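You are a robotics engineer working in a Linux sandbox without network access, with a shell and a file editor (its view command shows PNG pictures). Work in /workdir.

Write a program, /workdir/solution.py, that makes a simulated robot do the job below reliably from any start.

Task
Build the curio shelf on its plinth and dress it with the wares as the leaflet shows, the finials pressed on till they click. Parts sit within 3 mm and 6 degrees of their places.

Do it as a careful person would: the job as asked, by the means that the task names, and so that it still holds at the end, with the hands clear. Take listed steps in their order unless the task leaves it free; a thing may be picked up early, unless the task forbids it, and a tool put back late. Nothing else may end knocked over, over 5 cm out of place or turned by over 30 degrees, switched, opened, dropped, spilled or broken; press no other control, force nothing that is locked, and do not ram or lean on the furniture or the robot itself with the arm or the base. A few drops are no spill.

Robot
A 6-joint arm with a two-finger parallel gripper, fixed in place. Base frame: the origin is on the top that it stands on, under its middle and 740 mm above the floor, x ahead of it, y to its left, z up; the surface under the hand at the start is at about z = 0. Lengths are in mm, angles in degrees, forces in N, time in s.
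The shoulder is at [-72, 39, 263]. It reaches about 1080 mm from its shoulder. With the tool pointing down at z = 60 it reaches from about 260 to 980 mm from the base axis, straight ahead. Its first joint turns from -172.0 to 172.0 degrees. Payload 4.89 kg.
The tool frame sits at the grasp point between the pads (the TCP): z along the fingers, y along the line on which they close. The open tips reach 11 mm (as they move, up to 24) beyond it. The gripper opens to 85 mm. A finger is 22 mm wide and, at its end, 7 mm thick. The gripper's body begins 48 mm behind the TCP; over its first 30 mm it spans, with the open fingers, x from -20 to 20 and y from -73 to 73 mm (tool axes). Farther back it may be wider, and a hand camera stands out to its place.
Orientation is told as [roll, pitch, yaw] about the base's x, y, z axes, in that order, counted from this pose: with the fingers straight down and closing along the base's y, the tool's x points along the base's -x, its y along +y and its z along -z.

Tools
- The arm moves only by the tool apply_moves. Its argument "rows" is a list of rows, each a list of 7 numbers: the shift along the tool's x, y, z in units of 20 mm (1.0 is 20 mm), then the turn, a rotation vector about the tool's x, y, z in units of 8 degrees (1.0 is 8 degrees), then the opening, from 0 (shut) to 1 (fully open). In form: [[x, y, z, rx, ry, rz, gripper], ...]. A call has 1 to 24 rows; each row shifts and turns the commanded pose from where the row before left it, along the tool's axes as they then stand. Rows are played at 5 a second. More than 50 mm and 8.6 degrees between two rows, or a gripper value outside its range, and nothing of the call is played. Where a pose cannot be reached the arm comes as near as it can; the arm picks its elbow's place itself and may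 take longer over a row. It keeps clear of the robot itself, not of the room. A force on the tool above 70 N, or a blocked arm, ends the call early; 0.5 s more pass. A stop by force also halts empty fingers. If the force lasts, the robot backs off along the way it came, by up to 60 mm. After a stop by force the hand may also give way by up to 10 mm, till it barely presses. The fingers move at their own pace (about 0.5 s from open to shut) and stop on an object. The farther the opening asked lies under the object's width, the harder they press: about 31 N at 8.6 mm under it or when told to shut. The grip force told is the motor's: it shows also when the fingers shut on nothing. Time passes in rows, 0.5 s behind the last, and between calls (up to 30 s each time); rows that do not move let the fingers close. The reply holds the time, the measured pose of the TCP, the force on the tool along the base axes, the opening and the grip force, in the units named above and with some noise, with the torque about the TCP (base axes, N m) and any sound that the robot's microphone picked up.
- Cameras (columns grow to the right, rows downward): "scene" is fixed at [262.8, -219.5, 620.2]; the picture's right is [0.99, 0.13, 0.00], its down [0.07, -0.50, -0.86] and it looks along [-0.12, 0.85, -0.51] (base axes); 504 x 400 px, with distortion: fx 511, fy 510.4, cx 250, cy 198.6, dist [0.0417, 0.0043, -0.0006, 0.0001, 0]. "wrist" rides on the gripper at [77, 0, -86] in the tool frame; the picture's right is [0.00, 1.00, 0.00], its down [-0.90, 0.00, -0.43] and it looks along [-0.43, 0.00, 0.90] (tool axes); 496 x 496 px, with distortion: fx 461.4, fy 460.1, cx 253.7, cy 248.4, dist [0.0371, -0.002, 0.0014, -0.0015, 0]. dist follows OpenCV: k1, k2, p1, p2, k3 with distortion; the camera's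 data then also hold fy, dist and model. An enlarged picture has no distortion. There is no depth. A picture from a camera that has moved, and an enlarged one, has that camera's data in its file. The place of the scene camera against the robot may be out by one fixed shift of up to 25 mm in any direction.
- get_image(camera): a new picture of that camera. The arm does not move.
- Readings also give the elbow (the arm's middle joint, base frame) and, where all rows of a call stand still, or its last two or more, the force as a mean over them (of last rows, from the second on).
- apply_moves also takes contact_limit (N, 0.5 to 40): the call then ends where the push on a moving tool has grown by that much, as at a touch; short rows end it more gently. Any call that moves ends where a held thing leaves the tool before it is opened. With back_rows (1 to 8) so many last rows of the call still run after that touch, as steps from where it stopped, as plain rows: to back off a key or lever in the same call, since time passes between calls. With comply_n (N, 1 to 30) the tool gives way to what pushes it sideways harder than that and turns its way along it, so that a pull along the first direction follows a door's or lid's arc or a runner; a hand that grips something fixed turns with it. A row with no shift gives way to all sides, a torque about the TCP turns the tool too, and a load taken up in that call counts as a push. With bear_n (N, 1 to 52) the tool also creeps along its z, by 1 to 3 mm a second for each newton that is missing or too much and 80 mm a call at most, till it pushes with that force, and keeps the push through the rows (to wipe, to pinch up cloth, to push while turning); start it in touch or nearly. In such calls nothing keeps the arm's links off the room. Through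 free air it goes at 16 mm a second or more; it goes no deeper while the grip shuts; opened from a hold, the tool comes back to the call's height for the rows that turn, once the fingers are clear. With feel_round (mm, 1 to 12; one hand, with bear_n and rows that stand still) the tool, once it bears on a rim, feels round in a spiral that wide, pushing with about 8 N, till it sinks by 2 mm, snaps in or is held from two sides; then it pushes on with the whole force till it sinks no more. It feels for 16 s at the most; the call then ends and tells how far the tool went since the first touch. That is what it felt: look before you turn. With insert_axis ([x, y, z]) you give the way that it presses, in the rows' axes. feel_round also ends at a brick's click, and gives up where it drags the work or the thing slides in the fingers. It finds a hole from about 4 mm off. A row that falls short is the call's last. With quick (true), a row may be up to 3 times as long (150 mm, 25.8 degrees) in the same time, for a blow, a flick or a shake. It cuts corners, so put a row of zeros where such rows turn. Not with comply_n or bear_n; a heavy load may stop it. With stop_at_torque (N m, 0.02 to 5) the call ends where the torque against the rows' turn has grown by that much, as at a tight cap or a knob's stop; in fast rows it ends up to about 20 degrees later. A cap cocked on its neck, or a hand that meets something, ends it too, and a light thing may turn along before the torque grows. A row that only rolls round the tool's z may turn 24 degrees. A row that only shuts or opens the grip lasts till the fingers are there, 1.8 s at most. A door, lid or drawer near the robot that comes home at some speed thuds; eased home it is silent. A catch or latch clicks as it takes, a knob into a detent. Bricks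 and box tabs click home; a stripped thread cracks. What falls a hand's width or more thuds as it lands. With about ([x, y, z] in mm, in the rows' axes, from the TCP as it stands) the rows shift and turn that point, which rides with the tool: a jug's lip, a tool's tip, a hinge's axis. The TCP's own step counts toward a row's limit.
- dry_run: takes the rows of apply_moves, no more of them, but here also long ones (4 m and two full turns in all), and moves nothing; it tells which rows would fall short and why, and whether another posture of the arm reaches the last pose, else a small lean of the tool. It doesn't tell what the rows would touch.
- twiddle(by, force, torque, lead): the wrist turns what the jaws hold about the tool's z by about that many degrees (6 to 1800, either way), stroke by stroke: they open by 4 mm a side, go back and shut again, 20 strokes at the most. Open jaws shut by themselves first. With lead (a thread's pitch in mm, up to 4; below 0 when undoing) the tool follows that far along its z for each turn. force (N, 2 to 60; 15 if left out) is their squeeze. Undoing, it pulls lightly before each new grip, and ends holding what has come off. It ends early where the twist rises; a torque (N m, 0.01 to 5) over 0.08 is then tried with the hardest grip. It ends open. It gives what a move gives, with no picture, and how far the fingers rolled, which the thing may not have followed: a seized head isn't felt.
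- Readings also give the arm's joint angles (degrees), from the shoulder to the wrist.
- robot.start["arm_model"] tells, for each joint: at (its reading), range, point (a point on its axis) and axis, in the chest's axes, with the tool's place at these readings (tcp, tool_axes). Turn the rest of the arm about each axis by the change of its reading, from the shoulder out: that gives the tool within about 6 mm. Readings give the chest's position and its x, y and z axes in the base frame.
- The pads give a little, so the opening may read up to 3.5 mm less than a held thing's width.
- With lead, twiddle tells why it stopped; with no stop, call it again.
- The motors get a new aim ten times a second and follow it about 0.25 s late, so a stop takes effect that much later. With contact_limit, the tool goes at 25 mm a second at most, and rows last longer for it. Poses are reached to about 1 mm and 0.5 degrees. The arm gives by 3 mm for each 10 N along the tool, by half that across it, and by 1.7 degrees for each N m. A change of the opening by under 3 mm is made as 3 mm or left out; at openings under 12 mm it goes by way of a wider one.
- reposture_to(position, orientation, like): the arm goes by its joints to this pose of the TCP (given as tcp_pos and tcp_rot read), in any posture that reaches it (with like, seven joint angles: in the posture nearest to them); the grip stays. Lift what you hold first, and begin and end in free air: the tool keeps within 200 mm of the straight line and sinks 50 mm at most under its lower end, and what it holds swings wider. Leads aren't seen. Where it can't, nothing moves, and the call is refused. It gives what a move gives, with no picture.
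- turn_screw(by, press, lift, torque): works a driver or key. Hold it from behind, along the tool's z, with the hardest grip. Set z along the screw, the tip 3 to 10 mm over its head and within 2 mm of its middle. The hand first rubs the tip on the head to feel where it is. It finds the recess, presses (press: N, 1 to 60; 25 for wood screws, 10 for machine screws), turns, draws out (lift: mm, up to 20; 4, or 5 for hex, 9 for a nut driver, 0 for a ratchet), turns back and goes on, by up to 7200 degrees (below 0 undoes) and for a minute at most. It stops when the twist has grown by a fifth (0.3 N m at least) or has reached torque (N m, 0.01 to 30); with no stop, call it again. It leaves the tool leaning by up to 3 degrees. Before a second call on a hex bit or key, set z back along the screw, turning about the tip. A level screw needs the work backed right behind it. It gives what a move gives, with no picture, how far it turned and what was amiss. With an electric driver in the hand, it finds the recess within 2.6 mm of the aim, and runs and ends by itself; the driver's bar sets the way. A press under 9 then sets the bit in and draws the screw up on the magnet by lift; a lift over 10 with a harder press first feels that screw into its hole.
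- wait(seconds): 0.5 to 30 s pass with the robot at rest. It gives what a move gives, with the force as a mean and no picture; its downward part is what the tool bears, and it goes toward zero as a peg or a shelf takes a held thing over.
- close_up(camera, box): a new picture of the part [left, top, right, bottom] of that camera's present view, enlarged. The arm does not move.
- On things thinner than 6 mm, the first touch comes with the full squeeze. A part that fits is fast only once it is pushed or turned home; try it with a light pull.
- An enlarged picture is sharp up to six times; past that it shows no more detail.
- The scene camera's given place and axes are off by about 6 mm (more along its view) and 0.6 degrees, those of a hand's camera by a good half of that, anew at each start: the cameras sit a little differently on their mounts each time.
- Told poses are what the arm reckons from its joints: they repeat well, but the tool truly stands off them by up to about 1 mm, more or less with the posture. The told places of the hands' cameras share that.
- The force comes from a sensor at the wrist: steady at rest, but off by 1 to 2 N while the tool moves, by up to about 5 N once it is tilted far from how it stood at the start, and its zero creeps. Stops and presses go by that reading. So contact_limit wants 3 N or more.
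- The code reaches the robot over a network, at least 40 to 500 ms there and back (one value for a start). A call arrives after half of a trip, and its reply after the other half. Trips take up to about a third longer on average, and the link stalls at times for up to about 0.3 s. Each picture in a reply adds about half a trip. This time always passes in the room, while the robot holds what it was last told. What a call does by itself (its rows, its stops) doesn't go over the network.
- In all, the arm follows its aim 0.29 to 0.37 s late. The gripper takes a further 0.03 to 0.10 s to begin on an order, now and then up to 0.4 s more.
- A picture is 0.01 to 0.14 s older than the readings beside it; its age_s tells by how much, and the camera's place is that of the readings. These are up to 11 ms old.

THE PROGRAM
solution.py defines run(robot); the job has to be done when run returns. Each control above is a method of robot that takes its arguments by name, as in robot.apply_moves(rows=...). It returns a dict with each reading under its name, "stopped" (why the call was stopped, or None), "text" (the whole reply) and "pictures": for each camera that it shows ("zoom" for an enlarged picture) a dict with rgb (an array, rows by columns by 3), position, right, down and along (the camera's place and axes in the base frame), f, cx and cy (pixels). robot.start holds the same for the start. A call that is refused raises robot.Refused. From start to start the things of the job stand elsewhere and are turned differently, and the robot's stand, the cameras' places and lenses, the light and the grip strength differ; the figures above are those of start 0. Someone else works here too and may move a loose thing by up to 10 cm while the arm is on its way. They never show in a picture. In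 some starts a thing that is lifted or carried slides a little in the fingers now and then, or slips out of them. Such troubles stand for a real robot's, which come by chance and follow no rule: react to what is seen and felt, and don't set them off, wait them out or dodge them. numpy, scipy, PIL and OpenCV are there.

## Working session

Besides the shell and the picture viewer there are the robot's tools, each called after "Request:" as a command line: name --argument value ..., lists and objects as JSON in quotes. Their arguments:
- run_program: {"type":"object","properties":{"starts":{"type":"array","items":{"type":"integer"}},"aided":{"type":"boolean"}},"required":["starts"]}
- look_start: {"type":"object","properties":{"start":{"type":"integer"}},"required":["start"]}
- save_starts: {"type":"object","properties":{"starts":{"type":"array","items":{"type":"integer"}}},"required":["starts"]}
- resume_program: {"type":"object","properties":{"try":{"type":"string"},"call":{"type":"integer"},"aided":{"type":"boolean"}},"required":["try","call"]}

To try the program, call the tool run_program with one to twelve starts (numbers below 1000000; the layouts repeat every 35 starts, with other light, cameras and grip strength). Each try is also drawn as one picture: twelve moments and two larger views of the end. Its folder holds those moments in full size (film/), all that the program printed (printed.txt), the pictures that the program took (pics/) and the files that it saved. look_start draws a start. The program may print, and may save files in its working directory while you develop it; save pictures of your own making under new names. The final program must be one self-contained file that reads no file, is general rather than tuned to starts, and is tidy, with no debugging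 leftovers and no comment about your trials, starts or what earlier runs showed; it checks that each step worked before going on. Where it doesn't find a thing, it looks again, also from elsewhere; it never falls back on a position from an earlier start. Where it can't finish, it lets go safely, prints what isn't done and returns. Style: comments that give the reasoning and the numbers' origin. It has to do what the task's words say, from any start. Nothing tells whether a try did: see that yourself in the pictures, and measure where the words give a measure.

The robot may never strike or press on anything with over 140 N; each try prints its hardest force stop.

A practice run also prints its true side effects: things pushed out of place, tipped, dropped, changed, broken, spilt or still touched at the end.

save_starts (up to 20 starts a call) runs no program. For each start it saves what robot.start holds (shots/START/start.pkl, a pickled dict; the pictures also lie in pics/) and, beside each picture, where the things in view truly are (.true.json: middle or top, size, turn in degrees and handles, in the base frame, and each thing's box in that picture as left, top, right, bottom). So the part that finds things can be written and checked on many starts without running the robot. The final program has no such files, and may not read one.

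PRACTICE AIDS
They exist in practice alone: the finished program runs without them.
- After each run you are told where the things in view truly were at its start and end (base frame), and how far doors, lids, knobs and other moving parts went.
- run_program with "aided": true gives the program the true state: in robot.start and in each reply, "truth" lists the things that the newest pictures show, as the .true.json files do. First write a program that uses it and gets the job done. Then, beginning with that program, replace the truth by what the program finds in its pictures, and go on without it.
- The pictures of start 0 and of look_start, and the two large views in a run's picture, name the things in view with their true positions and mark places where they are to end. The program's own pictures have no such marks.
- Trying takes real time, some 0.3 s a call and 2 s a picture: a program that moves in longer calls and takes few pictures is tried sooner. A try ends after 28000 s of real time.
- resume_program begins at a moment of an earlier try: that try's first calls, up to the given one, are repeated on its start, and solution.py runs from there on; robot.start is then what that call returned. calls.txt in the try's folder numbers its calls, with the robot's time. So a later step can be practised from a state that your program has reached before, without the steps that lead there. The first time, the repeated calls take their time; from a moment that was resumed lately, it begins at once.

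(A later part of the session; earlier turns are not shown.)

```bash
cd /workdir/dev; sed -n 1,420p e_job.py
```

```text
# ------------------------------------------------------------------------------------------------
# Ways to hold the parts
# ------------------------------------------------------------------------------------------------

# hold: the hand's pose in the part's frame; width: of the part between the pads; gap: of the open
# fingers; cost: what is given away next to a plain grip from above, counted in degrees of lean.
Grip = namedtuple("Grip", "cost width gap hold")

FINGER_ROOM = 16        # the fingers open this much wider than the part, half of it in tight spots
LEANS = (0, 12, -12, 24, -24, 36, -36, 45, -45, 52, -52)


def pinches(shape, T):
    """Where a part at pose T can be pinched: where it is widest, above its middle of weight.

    Each is a cost, a point and the line between the pads (in the part's frame), the part's width
    there, and how far up the pads the point should lie.
    """
    if shape in BOARDS:
        end = shape.high[0] - 13
        return [(0.7 * abs(x), (x, 0, 5), Y, 58, 8) for x in (0, 20, -20, 40, -40, end, -end)]
    if shape in UPRIGHTS:
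        top = shape.high[2] - 22
        # One that has fallen may also be taken farther down, or by its faces.
        return [(0, (0, 0, top), Y, 58, 19)] + ([] if T[2, 2] > 0.995 else (
            [(15, (0, 0, z), Y, 58, 19) for z in (top + 10, shape.middle[2], 13)]
            + [(15, (0, y, top + 3), X, 10, 8) for y in (-19, 0, 19)]))
    if shape is TEAPOT:
        return [(0.3 * abs(a), (0, 0, 24), carry(turn(Z, a), Y), 63, 17)
                for a in (0, 18, -18, 35, -35)]
    standing, fallen = (((25.8, 48, 19), (19, 46.5, 19)) if shape in CUPS else
                        ((47.5, 47, 18),) * 2 if shape is VASE else
                        ((21, 10, 6), (6.5, 35, 8)) if shape is LID else ((12, 15, 8), (17, 15, 8)))
    height, width, inset = standing if is_upright(T) else fallen
    if is_spun(shape, T):
        return [(0, height * Z, across, width, inset) for across in ring(1, 0, 18)[:9]]
    level = unit(cross(T[2, :3], Z))
    found = [(0, height * Z, level, width, inset)]
    if shape is FINIAL:     # also end to end, or askew: the pads then turn it their way
        found += [(cost, shape.middle, carry(turn(T[2, :3], a), level), width, 6)
                  for cost, a, width in ((20, 90, 23), (40, 28, 15), (40, -28, 15))]
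    return found


def squared(shape, T, tool):
    """The pose of a part at T once the pads have shut on it."""
    if shape is not FINIAL or is_upright(T):
        return T
    middle, askew = pose(carry(T, shape.middle)), heading(T[:3, 2]) - heading(tool[:3, 1])
    return middle @ turn(Z, 45 - (askew + 45) % 90) @ inverse(middle) @ T


def grips(shape, T):
    """The grips from above on a part at pose T."""
    # The fingertips keep 1.5 mm above the table, or above the lid's dome.
    floor = max(0, lowest(shape, T)) + (13.5 if shape is LID and is_upright(T) else 1.5)
    # A flat part that leans has no table right under it; to lay it down takes a shallower grip.
    depths = (1,) if shape.round or np.abs(T[2, :3]).max() > 0.9998 else (1, 0.4, 0.1)
    # A ware that has fallen may lie close to something; it can be taken off the pads' middle too.
    asides = (0, 7, -7) if shape.round and abs(T[2, 2] - usual_rest(shape)[2, 2]) > 0.02 else (0,)
    for pinch, depth, off in itertools.product(pinches(shape, T), depths, asides):
        cost, point, across, width, inset = pinch
        cost += 20 * (1 - depth) + 3 * abs(off)
        point, across, inset = carry(T, point), T[:3, :3] @ across, depth * inset
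        for side, lean in itertools.product((1, -1), LEANS if abs(across[2]) < 0.72 else ()):
            x = unit(cross(side * across, -Z))
            steepest = pose(point, np.column_stack([x, side * across, cross(x, side * across)]))
            # Where that is too low, the point is taken nearer to the pad's lowest corner.
            sin, cos = np.sin(np.radians(lean)), np.cos(np.radians(lean))
            share = min(1, (point[2] - floor) / (inset * cos + 11 * abs(sin)))
            aside = np.clip(11 * (1 - share) * np.sign(lean) + off, -11, 11)
            tool = steepest @ turn(Y, lean) @ shift(aside, 0, share * inset - finger_reach(width))
            for extra, gap in ((0, width + FINGER_ROOM), (15, width + FINGER_ROOM // 2)):
                if clearance(hand_skin(round(gap)), [(shape, inverse(tool) @ T)], 1) > 0.5:
                    yield Grip(cost + extra, width, round(gap), inverse(T) @ tool)


def upper_face(T):
    """The normal of that face of a flat part at pose T which looks up most."""
    return max(np.vstack([T[:3, :3].T, -T[:3, :3].T]), key=lambda normal: normal[2])


def fingertips_at(point, yaw, lean):
    """The hand's pose that has the lowest edge of the shut fingers, 22 mm wide, at a point."""
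    return hand_pose(point, yaw, lean) @ shift(11 * np.sign(lean), 0, -finger_reach(0))


def touches(shape, T):
    """Poses in which the shut fingertips rest on a flat part at pose T, the plainest first."""
    body = carry(T, shape.solids[0])
    face = body[np.argsort(body @ upper_face(T))[4:]]
    middle = face.mean(0)
    points = {tuple((0.4 * (a + b) + 0.2 * middle).round(1)) for a in face for b in face}
    tools = [fingertips_at(point, yaw, lean)
             for point in points for yaw in range(0, 360, 30) for lean in LEANS[:9]]
    return sorted(tools, key=lambda U: awkwardness(U) + 0.2 * np.linalg.norm(U[:3, 3] - middle))


def pushes(shape, T, way):
    """Yields poses of the shut fingers behind a part at pose T, each with its gap to the part."""
    skin, middle = carry(T, shape.skin), carry(T, shape.middle)
    behind = middle - way * (((middle - skin) @ way).max() + 8)
    # Low down a push tips nothing over; higher up the fingers can stand over plinth or rack.
    heights = [z for z in (3, 0.45 * skin[:, 2].max(), 26) if 3 <= z < skin[:, 2].max() - 3]
    tools = [fingertips_at((*behind[:2], z), heading(way) + yaw, lean)
             for z in heights for yaw in range(0, 360, 45) for lean in LEANS[:9]]
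    for tool in sorted(tools, key=lambda U: awkwardness(U) + U[2, 3]):
        for back in range(0, 40, 4):
            U = shift(*-back * way) @ tool
            coming_down = np.vstack([carry(raised(U, h), hand_skin(0)) for h in (0, 12, 24)])
            if clearance(coming_down, [(shape, T)], 6) > 4:
                yield U, back + 8
                break


def lean_of(tool):
    return np.degrees(np.arccos(max(-1, min(-tool[2, 2], 1))))


def awkwardness(tool):
    """Least roll at the wrist keeps the camera on the robot's side, and the moves short."""
    return lean_of(tool) / 2 + 3 * abs(posture(tool)[5])


def drawn_back(tool, shape, T):
    """The pose from which to go for a grip: the fingertips 25 mm clear of the part, 55 at least."""
    top = -carry(inverse(tool) @ T, shape.corners)[:, 2].min()
    return tool @ shift(0, 0, -np.clip(top + 45, 55, 85))


def entry_depth(shape):
    """How far above its seat a part first meets what guides it in."""
    return (9 if shape in BOARDS + UPRIGHTS else PIN_HEIGHT if shape is FINIAL
            else 8.5 if shape is LID else RECESS_DEPTH)


# ------------------------------------------------------------------------------------------------
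# The job
# ------------------------------------------------------------------------------------------------

ATTEMPTS = 10           # for each part, the moves that only turn it or put it aside included


class Job(Bench):
    """Plans, takes and places the parts, one after another."""

    def __init__(self, arm):
        super().__init__(arm)
        self.taken = None   # the grip last taken
        self.tried = []     # the hand's poses in the grips taken so far on the present part
        self.shoved = []    # and for each push or draw: its kind, where the part lay, and which way

    # ---- Planning

    def grip_room(self, part, grip, T):
        """The least room for the hand at a grip on the part at pose T, and going in and out."""
        tool = T @ grip.hold
        shut = carry(tool, hand_skin(round(grip.width)))
        if min(shut[:, 2].min(), carry(tool, hand_skin(grip.gap))[:, 2].min()) < 0.5:
            return -np.inf
        poses = [tool, *line(tool, drawn_back(tool, part.shape, T), 25), raised(tool, 30)]
        slack = min(arm_at(U)[1] for U in poses)
        if slack < 3:
            return -np.inf
        obstacles = self.obstacles(part)
        # Nor may the fingers catch a neighbour as they shut.
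        return min(slack - 1, hand_clearance(poses, grip.gap, obstacles),
                   clearance(shut, obstacles, 9) + 1)

    def grip_has_ways(self, part, grip, T):
        """Whether the hand can come and go at a grip on the part at pose T, with and without it."""
        tool, obstacles = T @ grip.hold, self.obstacles(part)
        load = carry(inverse(grip.hold), part.shape.skin)
        return (self.has_way(raised(tool, 30), grip.width, load, obstacles) and self.has_way(
            drawn_back(tool, part.shape, T), grip.gap, NO_LOAD, obstacles + [(part.shape, T)]))

    def best_move(self, part, start, goals, steepest=55, accept=lambda goal: True):
        """The best grip that takes the part from start to one of the goals, and that goal; or None.

        A start of None stands for the grip in which the part is held now.
        """
        choice = ([self.taken._replace(cost=0, hold=inverse(self.grip))] if start is None
                  else list(grips(part.shape, start)))
        places = [*goals, start]

        @functools.cache
        def drawback(g, p):
            """What a tight or hidden place adds to the cost."""
            room = self.grip_room(part, choice[g], places[p])
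            return np.inf if room < 2 else 2 * max(0, 9 - room) + 40 * (
                1 - self.sight(part, places[p], places[p] @ choice[g].hold))

        @functools.cache
        def has_ways(g, p):
            return self.grip_has_ways(part, choice[g], places[p])

        options = []
        for g, grip in enumerate(choice):
            cost = grip.cost
            if start is not None:
                tool = start @ grip.hold
                tries = sum(np.linalg.norm(difference(T, tool)) < 22 for T in self.tried)
                cost += awkwardness(tool) + 40 * tries if tries < 3 else np.inf
            options += [(cost + awkwardness(goal @ grip.hold), g, p) for p, goal in enumerate(goals)
                        if lean_of(goal @ grip.hold) < steepest]
        best, least_cost = None, np.inf
        for cost, g, p in sorted(options):
            ends = [p] if start is None else [-1, p]
            for end in ends:
                cost += drawback(g, end) if cost < least_cost else 0
            if cost < least_cost and all(has_ways(g, end) for end in ends) and accept(goals[p]):
                best, least_cost = (choice[g], goals[p]), cost
        return best

    def move_home(self, part, start):
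        # A finial is pressed on along the fingers, so it has to be stood up first.
        steepest = 30 if part.shape is FINIAL else 55
        return self.best_move(part, start, like_poses(part.shape, self.seat(part)), steepest)

    def parking(self, part, rest):
        """Lists of poses in which the part could be put down so, the better lists first."""
        if part.shape in UPRIGHTS and is_upright(rest):     # a tenon is too thin to stand on
            return [like_poses(part.shape, part.stand)]
        obstacles = self.obstacles(part)
        return [[T for T in (shift(*spot) @ turn(Z, yaw) @ rest for yaw in range(0, 360, 30))
                 if clearance(carry(T, part.shape.skin), obstacles) > 10]
                for spot in self.free_spots(part)]

    def move_aside(self, part, start, turns=1):
        """A move to a free spot from where the part can go home, or be stood up first; or None."""
        shape = part.shape
        (axis, tilt), (lying, rolling) = tilt_of(shape, start), tilts(shape)
        ways = [np.eye(4)] if turns or tilt > 5 else []
        # The hand can turn a part by about 100 degrees next to the table; it rolls the rest itself.
        if rolling and tilt > 55:
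            axes = (ring(1, 0, 9) if is_spun(shape, start)
                    else [axis, -axis] if tilt > 170 else [axis])
            ways += [resting(shape, a, min(tilt, rolling)) for a in axes]
        if turns and tilt > 5:
            ways += [resting(shape, axis, lying)]
        known = {}

        def leads_on(goal):
            if 5 < tilt_of(shape, goal)[1] < rolling + 1:
                return True
            key = tuple(goal[:3, 3 if is_spun(shape, goal) else slice(None)].round(1).flat)
            if key not in known:
                with self.imagining(self.ahead_of(part)):
                    known[key] = self.move_home(part, goal) or self.move_aside(part, goal, 0)
            return known[key]
        for goals in (goals for rest in ways for goals in self.parking(part, rest)):
            move = self.best_move(part, start, goals, accept=leads_on)
            if move:
                return move
        return None

    @contextlib.contextmanager
    def imagining(self, placed=(), gone=()):
        """Plans as if some parts were in their places already, and others out of the way."""
        before = [(p, p.pose, p.done) for p in (*placed, *gone)]
        for p in placed:
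            p.pose, p.done = self.plinth.pose @ p.place, True
        for p in gone:
            p.pose = None
        try:
            yield
        finally:
            for p, T, done in before:
                p.pose, p.done = T, done

    def ahead_of(self, part):
        return [p for p in self.parts[:self.parts.index(part)] if not p.done]

    def best_room(self, part, T):
        """The most room that any grip has on the part at pose T; 5 mm are as good as more."""
        most = 0
        for grip in grips(part.shape, T):
            room = min(5, self.grip_room(part, grip, T))
            if room > max(most, 2) and self.grip_has_ways(part, grip, T):
                most = room
                if most == 5:
                    break
        return most

    def best_slide(self, part, margin=0):
        """How to draw or push a part to where it can be taken, with a margin round it; or None."""
        shape, obstacles = part.shape, self.obstacles(part)
        if part not in self.loose():
            return None

        def has_room(poses):
            return min(arm_at(T)[1] for T in poses) > 4 and hand_clearance(poses, 0, obstacles) > 3

        def has_path(T, by):
            ends = [raised(U, 30) for U in (T, shift(*by) @ T)]
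            return (has_room([T]) and has_room(line(T, shift(*by) @ T, 15) + ends)
                    and all(self.has_way(U, 0, NO_LOAD, obstacles) for U in ends))

        def has_failed(kind, way):
            return any(kind == k and apart(T, part.pose) < 15 and way @ w > 0.8
                       for k, T, w in self.shoved)

        on_top = [T for T in (touches(shape, part.pose) if shape in BOARDS + UPRIGHTS else ())
                  if has_room([T, raised(T, 30)])
                  and clearance(carry(T, hand_skin(0)), [(shape, part.pose)]) > -1]
        skin = carry(part.pose, shape.skin)
        least = min(clearance(skin, obstacles), 6) - 1
        ways = carry(turn(Z, heading(part.pose[:3, 0])), ring(1, 0, 16))
        for length, way in itertools.product((25, 45, 70, 100, 140, 190), ways):
            by = length * way
            goal = shift(*by) @ part.pose
            if (inside(self.outline, goal[:3, 3]) > 40
                    and (not margin or clearance(skin + by, obstacles) >= margin)
                    and all(clearance(skin + s, obstacles) > least for s in np.linspace(0, by, 20))
                    and self.best_room(part, goal) == 5):
                # Fingertips that are drawn down a slope slip.
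                if way @ upper_face(part.pose) < 0.12 and not has_failed(self.draw, way):
                    for T in on_top:
                        if has_path(T, by):
                            return functools.partial(self.draw, part, T, by)
                for T, slack in () if has_failed(self.push, way) else pushes(shape, part.pose, way):
                    if has_path(T, by + slack * way):
                        return functools.partial(self.push, part, T, by + slack * way, goal)
        return None

    def blockers(self, part):
        """The one or two loose neighbours without which the part could be taken or slid."""
        skin = carry(part.pose, part.shape.skin)
        near = sorted((p for p in self.loose() if p is not part),
                      key=lambda p: cdist(skin, carry(p.pose, p.shape.skin)).min())[:3]
        for gone in itertools.chain(*(itertools.combinations(near, count) for count in (1, 2))):
            with self.imagining(gone=gone):
                freed = self.best_room(part, part.pose) or self.best_slide(part)
            if freed:
                return gone
        return ()

    def next_step(self, part):
        """What is to be done for the part now, as a function to call; or None."""
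        if self.ahead_of(part):
            # The outstretched arm lies low, so the shelf may come to cut it off from a far part.
            with self.imagining(self.ahead_of(part)):
                later = self.best_room(part, part.pose)
            if later == 5 or later and later > self.best_room(part, part.pose) - 1:
                return None
        elif move := self.move_home(part, part.pose):
            return functools.partial(self.bring, part, *move, self.put_home)
        if move := self.move_aside(part, part.pose):
            return functools.partial(self.bring, part, *move, self.put_aside)
        room = self.best_room(part, part.pose)
        if room < 5 or not self.ahead_of(part):
            # Where a grip has room and still leads nowhere, the part has to get out into the open.
            if slide := self.best_slide(part, 0 if room < 5 else 40):
                return slide
        for other in () if room else self.blockers(part):
            if move := self.move_aside(other, other.pose):
                return functools.partial(self.bring, other, *move, self.put_aside)
        return None

    # ---- Keeping track

    def refit(self, part, view, shaded=False):
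        """Updates the pose of a part at rest from a picture; False if it isn't there."""
        T, shape = part.pose, part.shape
        found = track(view, shape, T, lambda slide: on_level(
            T, 0.7, 0.3, 1.5 * slide, np.degrees(1.5 * slide / shape.radius)), self.things(part))
        dbg(' refit',part.name,difference(T,found.pose),*found[1:])
        if merit(found) > GOOD_MERIT:
            part.pose = nearest_like(shape, found.pose, T)
        # In the hand's shade a poor fit means little.
        return merit(found) > (0.1 if shaded else part.least_merit()) or found.seen < 40

    def confirm(self, part, shaded=False):
        """Takes a new look at the part that the hand is going for: someone may have moved it."""
        if not self.refit(part, self.arm.look(part.shape, part.pose), shaded):
            part.lose()
            raise Trouble(f"the {part.name} isn't where it was")

    def see_held(self, view):
        """Updates how the held part sits in the fingers: it may have sagged or swung."""
        part, pads = self.held, view.tool @ shift(0, 0, 8)
        T, farthest = view.tool @ self.grip, 50 if self.arm.gap < self.taken.width - 6 else 15
        rivals = [raised(pads @ turn(Y, swing) @ inverse(pads) @ T, -sag)
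                  for sag in range(0, farthest, 7) for swing in (0, -12, 12) if sag or swing]
        if part.shape in WARES:     # the round rim of its seat looks much like a ware's outline
            rims = (carry(U, rim) for shape, U in self.things(part) for rim, _ in shape.rims)
            view = view.without(r for r in rims if np.linalg.norm(r.mean(0) - T[:3, 3]) < 50)
        found = track(view, part.shape, T,
                      lambda slide: in_fingers(part.shape, self.grip, 0.8 * slide),
                      self.things(part), rivals)
        dbg(' held',difference(T,found.pose),*found[1:])
        if found.seen < 15:
            return
        if found.support < (0.6 if part.shape in BOARDS else 0.35):
            raise Trouble(f"the {part.name} doesn't show in the fingers as it should")
        self.grip = inverse(view.tool) @ found.pose

    def see_shelf(self, view):
        """Updates the pose of the plinth, and of all that stands on it, from its woodwork."""
        (wood, shape), T = self.woodwork(), self.plinth.pose
        found = track(view, shape, T, lambda slide: on_level(T, 0.5, 0.05, slide, 0.4 * slide),
                      self.things(*wood))
        dbg(' shelf',difference(T,found.pose),*found[1:])
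        if found.seen < 150:        # a board in the hand can hide nearly all of it
            return
        if found.support < 0.55:    # in its place it scores over 0.7
            self.shelf_lost = True
            raise Trouble("the shelf isn't where it was")
        self.move_shelf(found.pose)

    def seat(self, part, view=None):
        """The pose at which the part belongs, on what bears it as the picture shows that."""
        if view:
            self.see_shelf(view)
        bearers = [p for p in self.parts if p.done and p.place[2, 3] < part.place[2, 3]
                   and p.shape in (*BOARDS, TEAPOT)]
        if part.shape in BOARDS or not bearers:
            return self.plinth.pose @ part.place
        bearer = bearers[-1]
        if view:
```

```bash
cd /workdir/dev; sed -n 420,810p e_job.py
```

```text
        if view:
            found = fit([view], bearer.shape, bearer.pose, (1, 1, 0.4, 0.1, 0.1, 0.5),
                        self.things(bearer), 2)
            dbg(' bearer',difference(bearer.pose,found.pose),*found[1:])
            bearer.pose = found.pose if merit(found) > GOOD_MERIT else bearer.pose
        T = bearer.pose @ inverse(bearer.place) @ part.place
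        if part.shape in WARES:     # the joints' play adds up; a ware's own can make up for some
            T[:2, 3] += np.clip(0.5 * (self.plinth.pose @ part.place - T)[:2, 3], -0.6, 0.6)
        return flat(T, T[2, 3])

    def look_round(self, part):
        """Makes sure that the part, and all that could have been put beside it, haven't moved."""
        middle = pose(carry(part.pose, part.shape.middle))
        if not self.face(middle[:3, 3], 400):
            return
        view = self.arm.look()
        for p in [p for p in self.loose() if apart(p.pose, middle) < 250]:
            if not self.refit(p, view):
                close = self.inspect(p, p.pose)
                if merit(close) > p.least_merit():
                    p.pose = close.pose
                else:
                    p.lose()
        if apart(self.plinth.pose, middle) < 300 and self.upset([self.plinth], [view]):
            self.find_shelf()

    # ---- Taking

    def take(self, part, grip):
        arm, shape = self.arm, part.shape
        tool = part.pose @ grip.hold
        self.tried.append(tool)
        arm.opening = grip.gap
        self.travel(drawn_back(tool, shape, part.pose), [tool, raised(tool, 30)])
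        self.confirm(part)
        tool = part.pose @ grip.hold
        back = drawn_back(tool, shape, part.pose)
        self.follow(line(arm.aim, back, 10) + line(back, tool @ shift(0, 0, -45), 15))
        if self.move(tool, 4, contact_limit=5):
            raise Trouble(f"the fingers met something on their way to the {part.name}")
        self.confirm(part, shaded=True)
        dbg(' at grip',difference(part.pose@grip.hold,arm.tool))
        if apart(part.pose @ grip.hold, arm.tool) > 1.5:
            self.move(part.pose @ grip.hold, 2, contact_limit=5)
        arm.set_fingers(0)
        dbg(' gap',arm.gap,grip.width,arm.force)
        # The pads give by up to 3.5 mm.
        if not -5 < arm.gap - grip.width < 3:
            arm.set_fingers(grip.gap)
            raise Trouble(f"the fingers didn't close on the {part.name} as they should")
        self.held, self.taken, part.refound = part, grip, False
        self.grip = inverse(arm.tool) @ squared(shape, part.pose, arm.tool)
        if part.stand is not None and apart(part.pose, part.stand) < 10:
            part.stand = part.pose
        # Slowly while a tenon or a rim may still catch.
        out, clear = raised(arm.aim, 12), raised(arm.aim, 30)
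        self.follow(line(arm.aim, out, 3) + line(out, clear, 9) + [clear])
        self.see_held(arm.look(shape, arm.tool @ self.grip))

    def reach_for(self, part, tool, by):
        """Brings the shut fingers to pose tool at the part, ready to go on by a shift."""
        touch = inverse(part.pose) @ tool
        height = max(30, carry(part.pose, part.shape.corners)[:, 2].max() - tool[2, 3])
        dbg('== slide',part.name,part.pose[:3,3],tool[:3,3],by,np.degrees(posture(tool)[3:]).round())
        self.arm.opening = 0
        self.travel(raised(tool, height), [tool, shift(*by) @ tool])
        self.confirm(part)
        tool = part.pose @ touch
        if self.move(tool, 5, contact_limit=5):
            raise Trouble(f"the fingers met something on their way to the {part.name}")
        return tool

    def push(self, part, tool, by, goal):
        """Pushes a part along with the side of the fingers. It may turn or roll as it goes."""
        self.shoved.append((self.push, part.pose, unit(by)))
        tool = self.reach_for(part, tool, by)
        self.move(shift(*by) @ tool, 4, contact_limit=6)
        part.pose = goal
        self.move(pose(30 * Z - 4 * unit(by)) @ self.arm.aim, 5)
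        part.lose()

    def draw(self, part, tool, by):
        """Draws a flat part along with the fingertips: rubber holds wood better than wood does."""
        arm, height = self.arm, 3
        self.shoved.append((self.draw, part.pose, unit(by)))
        tool = raised(self.reach_for(part, raised(tool, height), by), -height)
        rest = arm.force
        for T in [tool] * 5 + line(tool, shift(*by) @ tool, 5):
            push = arm.force - rest
            dbg('  slide',height,(arm.tool-tool)[:3,3],push)
            height += np.clip(0.2 * (push[2] - 7), -2, 1)       # 7 N; the arm gives 0.3 mm for each
            if np.hypot(*push[:2]) > 10 or self.follow([raised(T, height)]):
                break
        part.pose = shift(*(arm.tool - tool)[:2, 3], 0) @ part.pose
        self.move(raised(arm.aim, 30 - height), 5)

    # ---- Placing

    def line_up(self, locate, height):
        """Brings the held part to height mm over the pose that locate(view) gives it.

        Returns the hand's pose that seats it. Part and seat are measured in the same picture,
        so the errors of camera and arm drop out.
        """
        for look in range(4):
            view = self.arm.look()
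            self.see_held(view)
            now = view.tool @ self.grip
            seat = nearest_like(self.held.shape, locate(view), now)
            tool, miss = seat @ inverse(self.grip), difference(raised(seat, height), now)
            dbg(' miss',miss)
            # The hand itself comes to rest up to 0.7 mm off its aim.
            if look and np.hypot(*miss[:2]) < 1 and np.abs(miss[3:]).max() < 0.8:
                break
            if self.room([raised(tool, height)]) < 0:
                raise Trouble(f"the {self.held.name} has slid too far in the fingers")
            self.follow(line(self.arm.aim, raised(tool, height), 6, 3) + [raised(tool, height)])
        return tool

    def feel_down(self, tool, seated):
        """Lowers the hand to pose tool by feel, giving way where a chamfer leads the part aside.

        Returns whether it got to under seated mm from there. Some 5 N on a board's free end would
        tip it up, so the push is kept under 4 N; the arm gives by about 0.3 mm for each newton.
        """
        arm, heights = self.arm, []
        self.follow([arm.aim] * 3)
        rest = arm.force
        while len(heights) < 6 or heights[-6] - heights[-1] > 0.5:
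            push = arm.force - rest
            heights.append(arm.tool[2, 3] - tool[2, 3])
            if push[2]>1 or np.hypot(*push[:2])>.6: dbg('  feel',heights[-1],tool[:3,:3].T@(arm.tool-tool)[:3,3],tool[:3,:3].T@push)
            if heights[-1] < -1 or heights[-1] < seated and push[2] > 2:
                break
            if self.held.shape in WARES and push[2] < 1.5:
                # Nothing guides a ware on its way, and the force's noise would lead it astray.
                aside = 0.5 * (tool - arm.tool)[:2, 3]
            else:
                aside = np.clip(0.35 * push[:2], -0.6, 0.6) * (np.hypot(*push[:2]) > 0.5)
            self.follow([shift(*aside, np.clip(0.4 * (push[2] - 3.8), -1.2, 0.5)) @ arm.aim] * 3)
        dbg(' down',heights[-1],difference(tool,arm.tool),arm.force-rest,len(heights))
        return heights[-1] < seated

    def lower(self, locate):
        """Lets the held part down into its seat; where it catches, again a little to one side."""
        part = self.held
        above = entry_depth(part.shape) + 3
        for dx, dy in ((0, 0), (0, 0), (2, 0), (-2, 0), (0, 2), (0, -2)):
            tool = self.line_up(locate, above) @ self.grip @ shift(dx, dy, 0) @ inverse(self.grip)
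            self.move(raised(tool, above), 3)
            # A finial's last millimetres need the firm push; a lid that catches stays 5 mm up.
            if self.feel_down(tool, 4 if part.shape in (FINIAL, LID) else 2):
                return
            self.move(raised(self.arm.aim, 10), 3)
        self.shelf_lost = True
        raise Trouble(f"the {part.name} doesn't go into its place")

    def press(self, part, offset):
        """Presses a finial onto its pin with one fingertip, and returns whether it clicked.

        It stands outside the uprights, where a push of 8 N tips the boards up. So the hand is
        rolled till the other fingertip hangs 3 mm over the top board's middle, to hold that down.
        A push beside the axis would cant the finial and jam it, and a rolled fingertip bears with
        its inner edge: that edge is put on the axis, or offset mm outside it.
        """
        arm, top = self.arm, carry(part.pose, FINIAL.high * Z)
        outward = heading(self.plinth.pose[:3, 0] * (part.place[0, 3] + 20))
        roll = np.degrees(np.arcsin((FINIAL.high[2] + RECESS_DEPTH - 3) / (FULL_GAP + 7.5)))
        tools = [hand_pose(top, outward - 90 * side) @ turn(X, -side * roll)
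                 @ shift(0, side * (offset - FULL_GAP / 2), -finger_reach(FULL_GAP))
                 for side in (1, -1)]
        arm.set_fingers(FULL_GAP)
        tool = min(tools, key=lambda T: abs(posture(T)[5]) + 10 * (self.room([raised(T, 15)]) < 5))
        self.travel(raised(tool, 25), [tool])
        self.move(raised(tool, 3), 6, contact_limit=5)
        fingertip, clicks, rest = carry(inverse(tool), top), arm.clicks, arm.force[2]
        # Each step adds some 2.5 N, which both tips share; the click takes about 14 on the finial.
        for _ in range(30):
            # The arm gives sideways too: keep over the pin.
            stray = (top - carry(arm.tool, fingertip))[:2]
            self.follow([shift(*0.6 * stray, -1.5) @ arm.aim])
            if arm.clicks > clicks or arm.force[2] - rest > 42:
                break
        dbg(' press',offset,arm.force[2]-rest,arm.clicks-clicks)
        eased = raised(tool, 3)
        self.follow(line(arm.aim, eased, 1.5) + line(eased, raised(tool, 30), 9))
        return arm.clicks > clicks

    def let_go(self):
        """Opens the fingers and draws them back along their own line."""
        arm, part = self.arm, self.held
        part.pose, self.held = arm.tool @ self.grip, None
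        arm.set_fingers(self.taken.gap)
        self.move(drawn_back(arm.aim, part.shape, part.pose), 10)

    def put_home(self, part, goal):
        """Puts the held part in its place on the shelf, and checks that it sits there."""
        arm, shape = self.arm, part.shape
        hover = raised(goal @ inverse(self.grip), entry_depth(shape) + SAG + 8)
        if shape in BOARDS:
            # A board hides what is under it, so the shelf is measured from beside it.
            sides = [hover @ shift(0, y, 0) for y in (-60, 60)]
            self.travel(max(sides, key=lambda T: self.room([T])))
            view = arm.look()
            self.see_held(view)
            self.see_shelf(view)
            seat = nearest_like(shape, self.seat(part), goal)
            self.move(raised(seat, entry_depth(shape) + SAG + 8) @ inverse(self.grip), 15)
        else:
            self.travel(hover)
        self.lower(lambda view: self.seat(part, view))
        self.let_go()

        view = arm.look()
        seat, spin = self.seat(part, view), 7 if shape is TEAPOT else 2
        found = track(view, shape, seat,
                      lambda slide: on_level(seat, slide, slide, 2 * slide, spin * slide),
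                      self.things(part), [seat @ turn(axis, 9) for axis in (X, -X, Y, -Y)])
        part.pose = nearest_like(shape, found.pose, seat)
        dbg(' placed',difference(seat, part.pose),*found[1:])
        if merit(found) < part.least_merit() or not self.sits_well(part):
            part.lose()
            raise Trouble(f"the {part.name} doesn't seem to sit well")
        self.finish(part)

    def sits_well(self, part):
        seat = self.seat(part)
        miss = np.abs(difference(seat, nearest_like(part.shape, part.pose, seat)))
        if part.shape in BOARDS + UPRIGHTS:
            # Slots leave no choice of place, but a tenon may catch.
            return np.hypot(*miss[:2]) < 3 and miss[2] < 2 and miss[3:].max() < 1.5
        if part.shape is LID:
            # Nor does the teapot's mouth; caught on its rim the lid leans by 11 degrees.
            return np.hypot(*miss[:2]) < 3.5 and miss[2] < 4 and miss[3:].max() < 7
        # The task allows 3 mm and 6 degrees; the rest is left for the errors of measuring.
        return np.hypot(*miss[:2]) < 2 and miss[2] < 3 and miss[3:].max() < 3.5

    def finish(self, part):
        """Marks a part that sits in its place as done; a finial only once it has clicked."""
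        part.pose, part.refound = nearest_like(part.shape, part.pose, self.seat(part)), False
        if part.shape is FINIAL:
            part.pose = self.seat(part)
            if not any(self.press(part, offset) for offset in (0.3, 1.5, -1)):
                raise Trouble(f"the {part.name} didn't click")
        part.done = True

    def put_aside(self, part, goal):
        """Puts the held part down at a pose on the table, or in the rack."""
        arm = self.arm
        self.travel(raised(goal @ inverse(self.grip), 45))
        if goal[2, 3] > 10 and part.shape in UPRIGHTS:
            self.lower(lambda view: goal)
        else:
            with contextlib.suppress(Trouble):      # however it sits, the touch will tell
                self.see_held(arm.look(part.shape, arm.tool @ self.grip))
            tool = nearest_like(part.shape, goal, arm.aim @ self.grip) @ inverse(self.grip)
            near = raised(tool, 6)
            self.follow(line(arm.aim, near, 4) + line(near, raised(tool, -2), 1.5), contact_limit=4)
            dbg(' aside',difference(tool,self.arm.tool),self.arm.force)
        self.let_go()
        part.pose = nearest_like(part.shape, goal, part.pose)
        if not self.refit(part, arm.look(part.shape, part.pose)):
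            part.lose()

    def put_down(self):
        """Rids the hand of the part that it holds, standing it up if that can be done."""
        part = self.held
        with contextlib.suppress(Trouble):
            self.see_held(self.arm.look())
        axis = tilt_of(part.shape, self.arm.tool @ self.grip)[0]
        for rest in (np.eye(4), resting(part.shape, axis, tilts(part.shape)[0])):
            for goals in self.parking(part, rest):
                move = self.best_move(part, None, goals, 62)
                if move:
                    with contextlib.suppress(Trouble):
                        self.put_aside(part, move[1])
                    if not self.held:
                        return
                    self.back_off()
        raise Trouble(f"there is no place to put down the {part.name}")

    def back_off(self):
        """Draws the hand back: with a load straight up, with bare fingers along their line."""
        aim = self.arm.aim
        self.move(raised(aim, 20) if self.held else aim @ shift(0, 0, -45), 5, contact_limit=15)

    # ---- The whole

    def bring(self, part, grip, goal, put):
        dbg('==',part.name,put.__name__,part.pose[:3,3],goal[:3,3],np.degrees(posture(part.pose@grip.hold)[3:]).round(),np.degrees(posture(goal@grip.hold)[3:]).round())
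        self.take(part, grip)
        put(part, goal)

    def advance(self, part):
        """One try at getting the part into its place, or to where it can be taken better."""
        if self.shelf_lost:
            self.find_shelf()
        if self.held:
            self.put_down()
        if part in self.loose():
            self.look_round(part)
        # The part that is due gets a second search; the others may yet turn up.
        while lost := [p for p in self.parts if p.pose is None and p.searches < 1 + (p is part)]:
            self.find_again(lost[0])
        due = not self.ahead_of(part)
        if part.pose is None:
            if due:
                raise DeadEnd(f"the {part.name} is not to be seen")
        elif part.refound and due and self.sits_well(part):
            self.finish(part)
        elif step := self.next_step(part):
            step()
        elif due and part.refound:
            raise DeadEnd(f"there is no way to take the {part.name}")
        elif due:
            part.lose()
            raise Trouble(f"the {part.name} needs a closer look")

    def work_on(self, part, finished, attempts):
        """Tries so often at most to get on with the part, till finished() is true."""
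        self.tried, self.shoved = [], []
        for _ in range(attempts):
            if finished():
                return
            dbgsnap(self)
            try:
                self.advance(part)
            except DeadEnd:
                raise
            except Exception as trouble:    # a fit that breaks down may well work on new pictures
                dbg('TROUBLE',trouble,'' if isinstance(trouble,Trouble) else 'CRASH '+traceback.format_exc())
                print(f"Trying again: {trouble}.")
                with contextlib.suppress(Trouble):
                    self.back_off()

    def needs_help(self, part):
        """Whether something has to be done now for a part that is due later."""
        return self.held or (not part.searches if part.pose is None else self.next_step(part))

    def inspect_shelf(self):
        """Looks into the finished shelf from its front and its back."""
        middle = carry(self.plinth.pose, 110 * Z)
        front = heading(self.plinth.pose[:3, 1]) - heading(middle - WAIST)
        views = [self.arm.look() for yaw in (front, front + 180)
                 if self.face(middle, 400, yaw + np.array([0, 25, -25, 50, -50]), (-35, -20, 0))]
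        dbg('inspect',len(views))
        for part in self.upset(self.parts, views):
            dbg('UPSET',part.name)
            part.lose()

    def build(self):
        # A part that has been upset is due again, so there may be more rounds than parts.
        for _ in range(len(self.parts) + 8):
            part = next((p for p in self.parts if not p.done), None)
            if part is None:
                return
            for later in self.loose():
                self.work_on(later, lambda: later is part or not self.needs_help(later), 5)
            self.work_on(part, lambda: part.done or self.ahead_of(part), ATTEMPTS)
            if not (part.done or self.ahead_of(part)):
                raise DeadEnd(f"the {part.name} couldn't be put in its place")
            if all(p.done for p in self.parts):
                self.inspect_shelf()

    def withdraw(self):
        """Leaves the hand empty and high up."""
        with contextlib.suppress(Trouble):
            if self.held:
                self.put_down()
        with contextlib.suppress(Trouble):
            if self.held:       # for want of a better place, on whatever is under it
                self.move(raised(self.arm.aim, -self.arm.aim[2, 3]), 5, contact_limit=4)
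                self.let_go()
        with contextlib.suppress(Trouble):
            self.travel(hand_pose(self.point(500, 430), self.bearing))


def run(robot):
    job = Job(Arm(robot))
    try:
        job.survey()
        job.build()
    except Exception as reason:     # whatever stops the work, the hand has to end empty and clear
        dbg('STOP','' if isinstance(reason,DeadEnd) else 'CRASH '+traceback.format_exc())
        print(f"Stopping: {reason}.")
    job.withdraw()
    missing = [p.name for p in job.parts if not p.done]
    print(f"Not in place: {', '.join(missing)}." if missing else "The shelf is built and dressed.")
```

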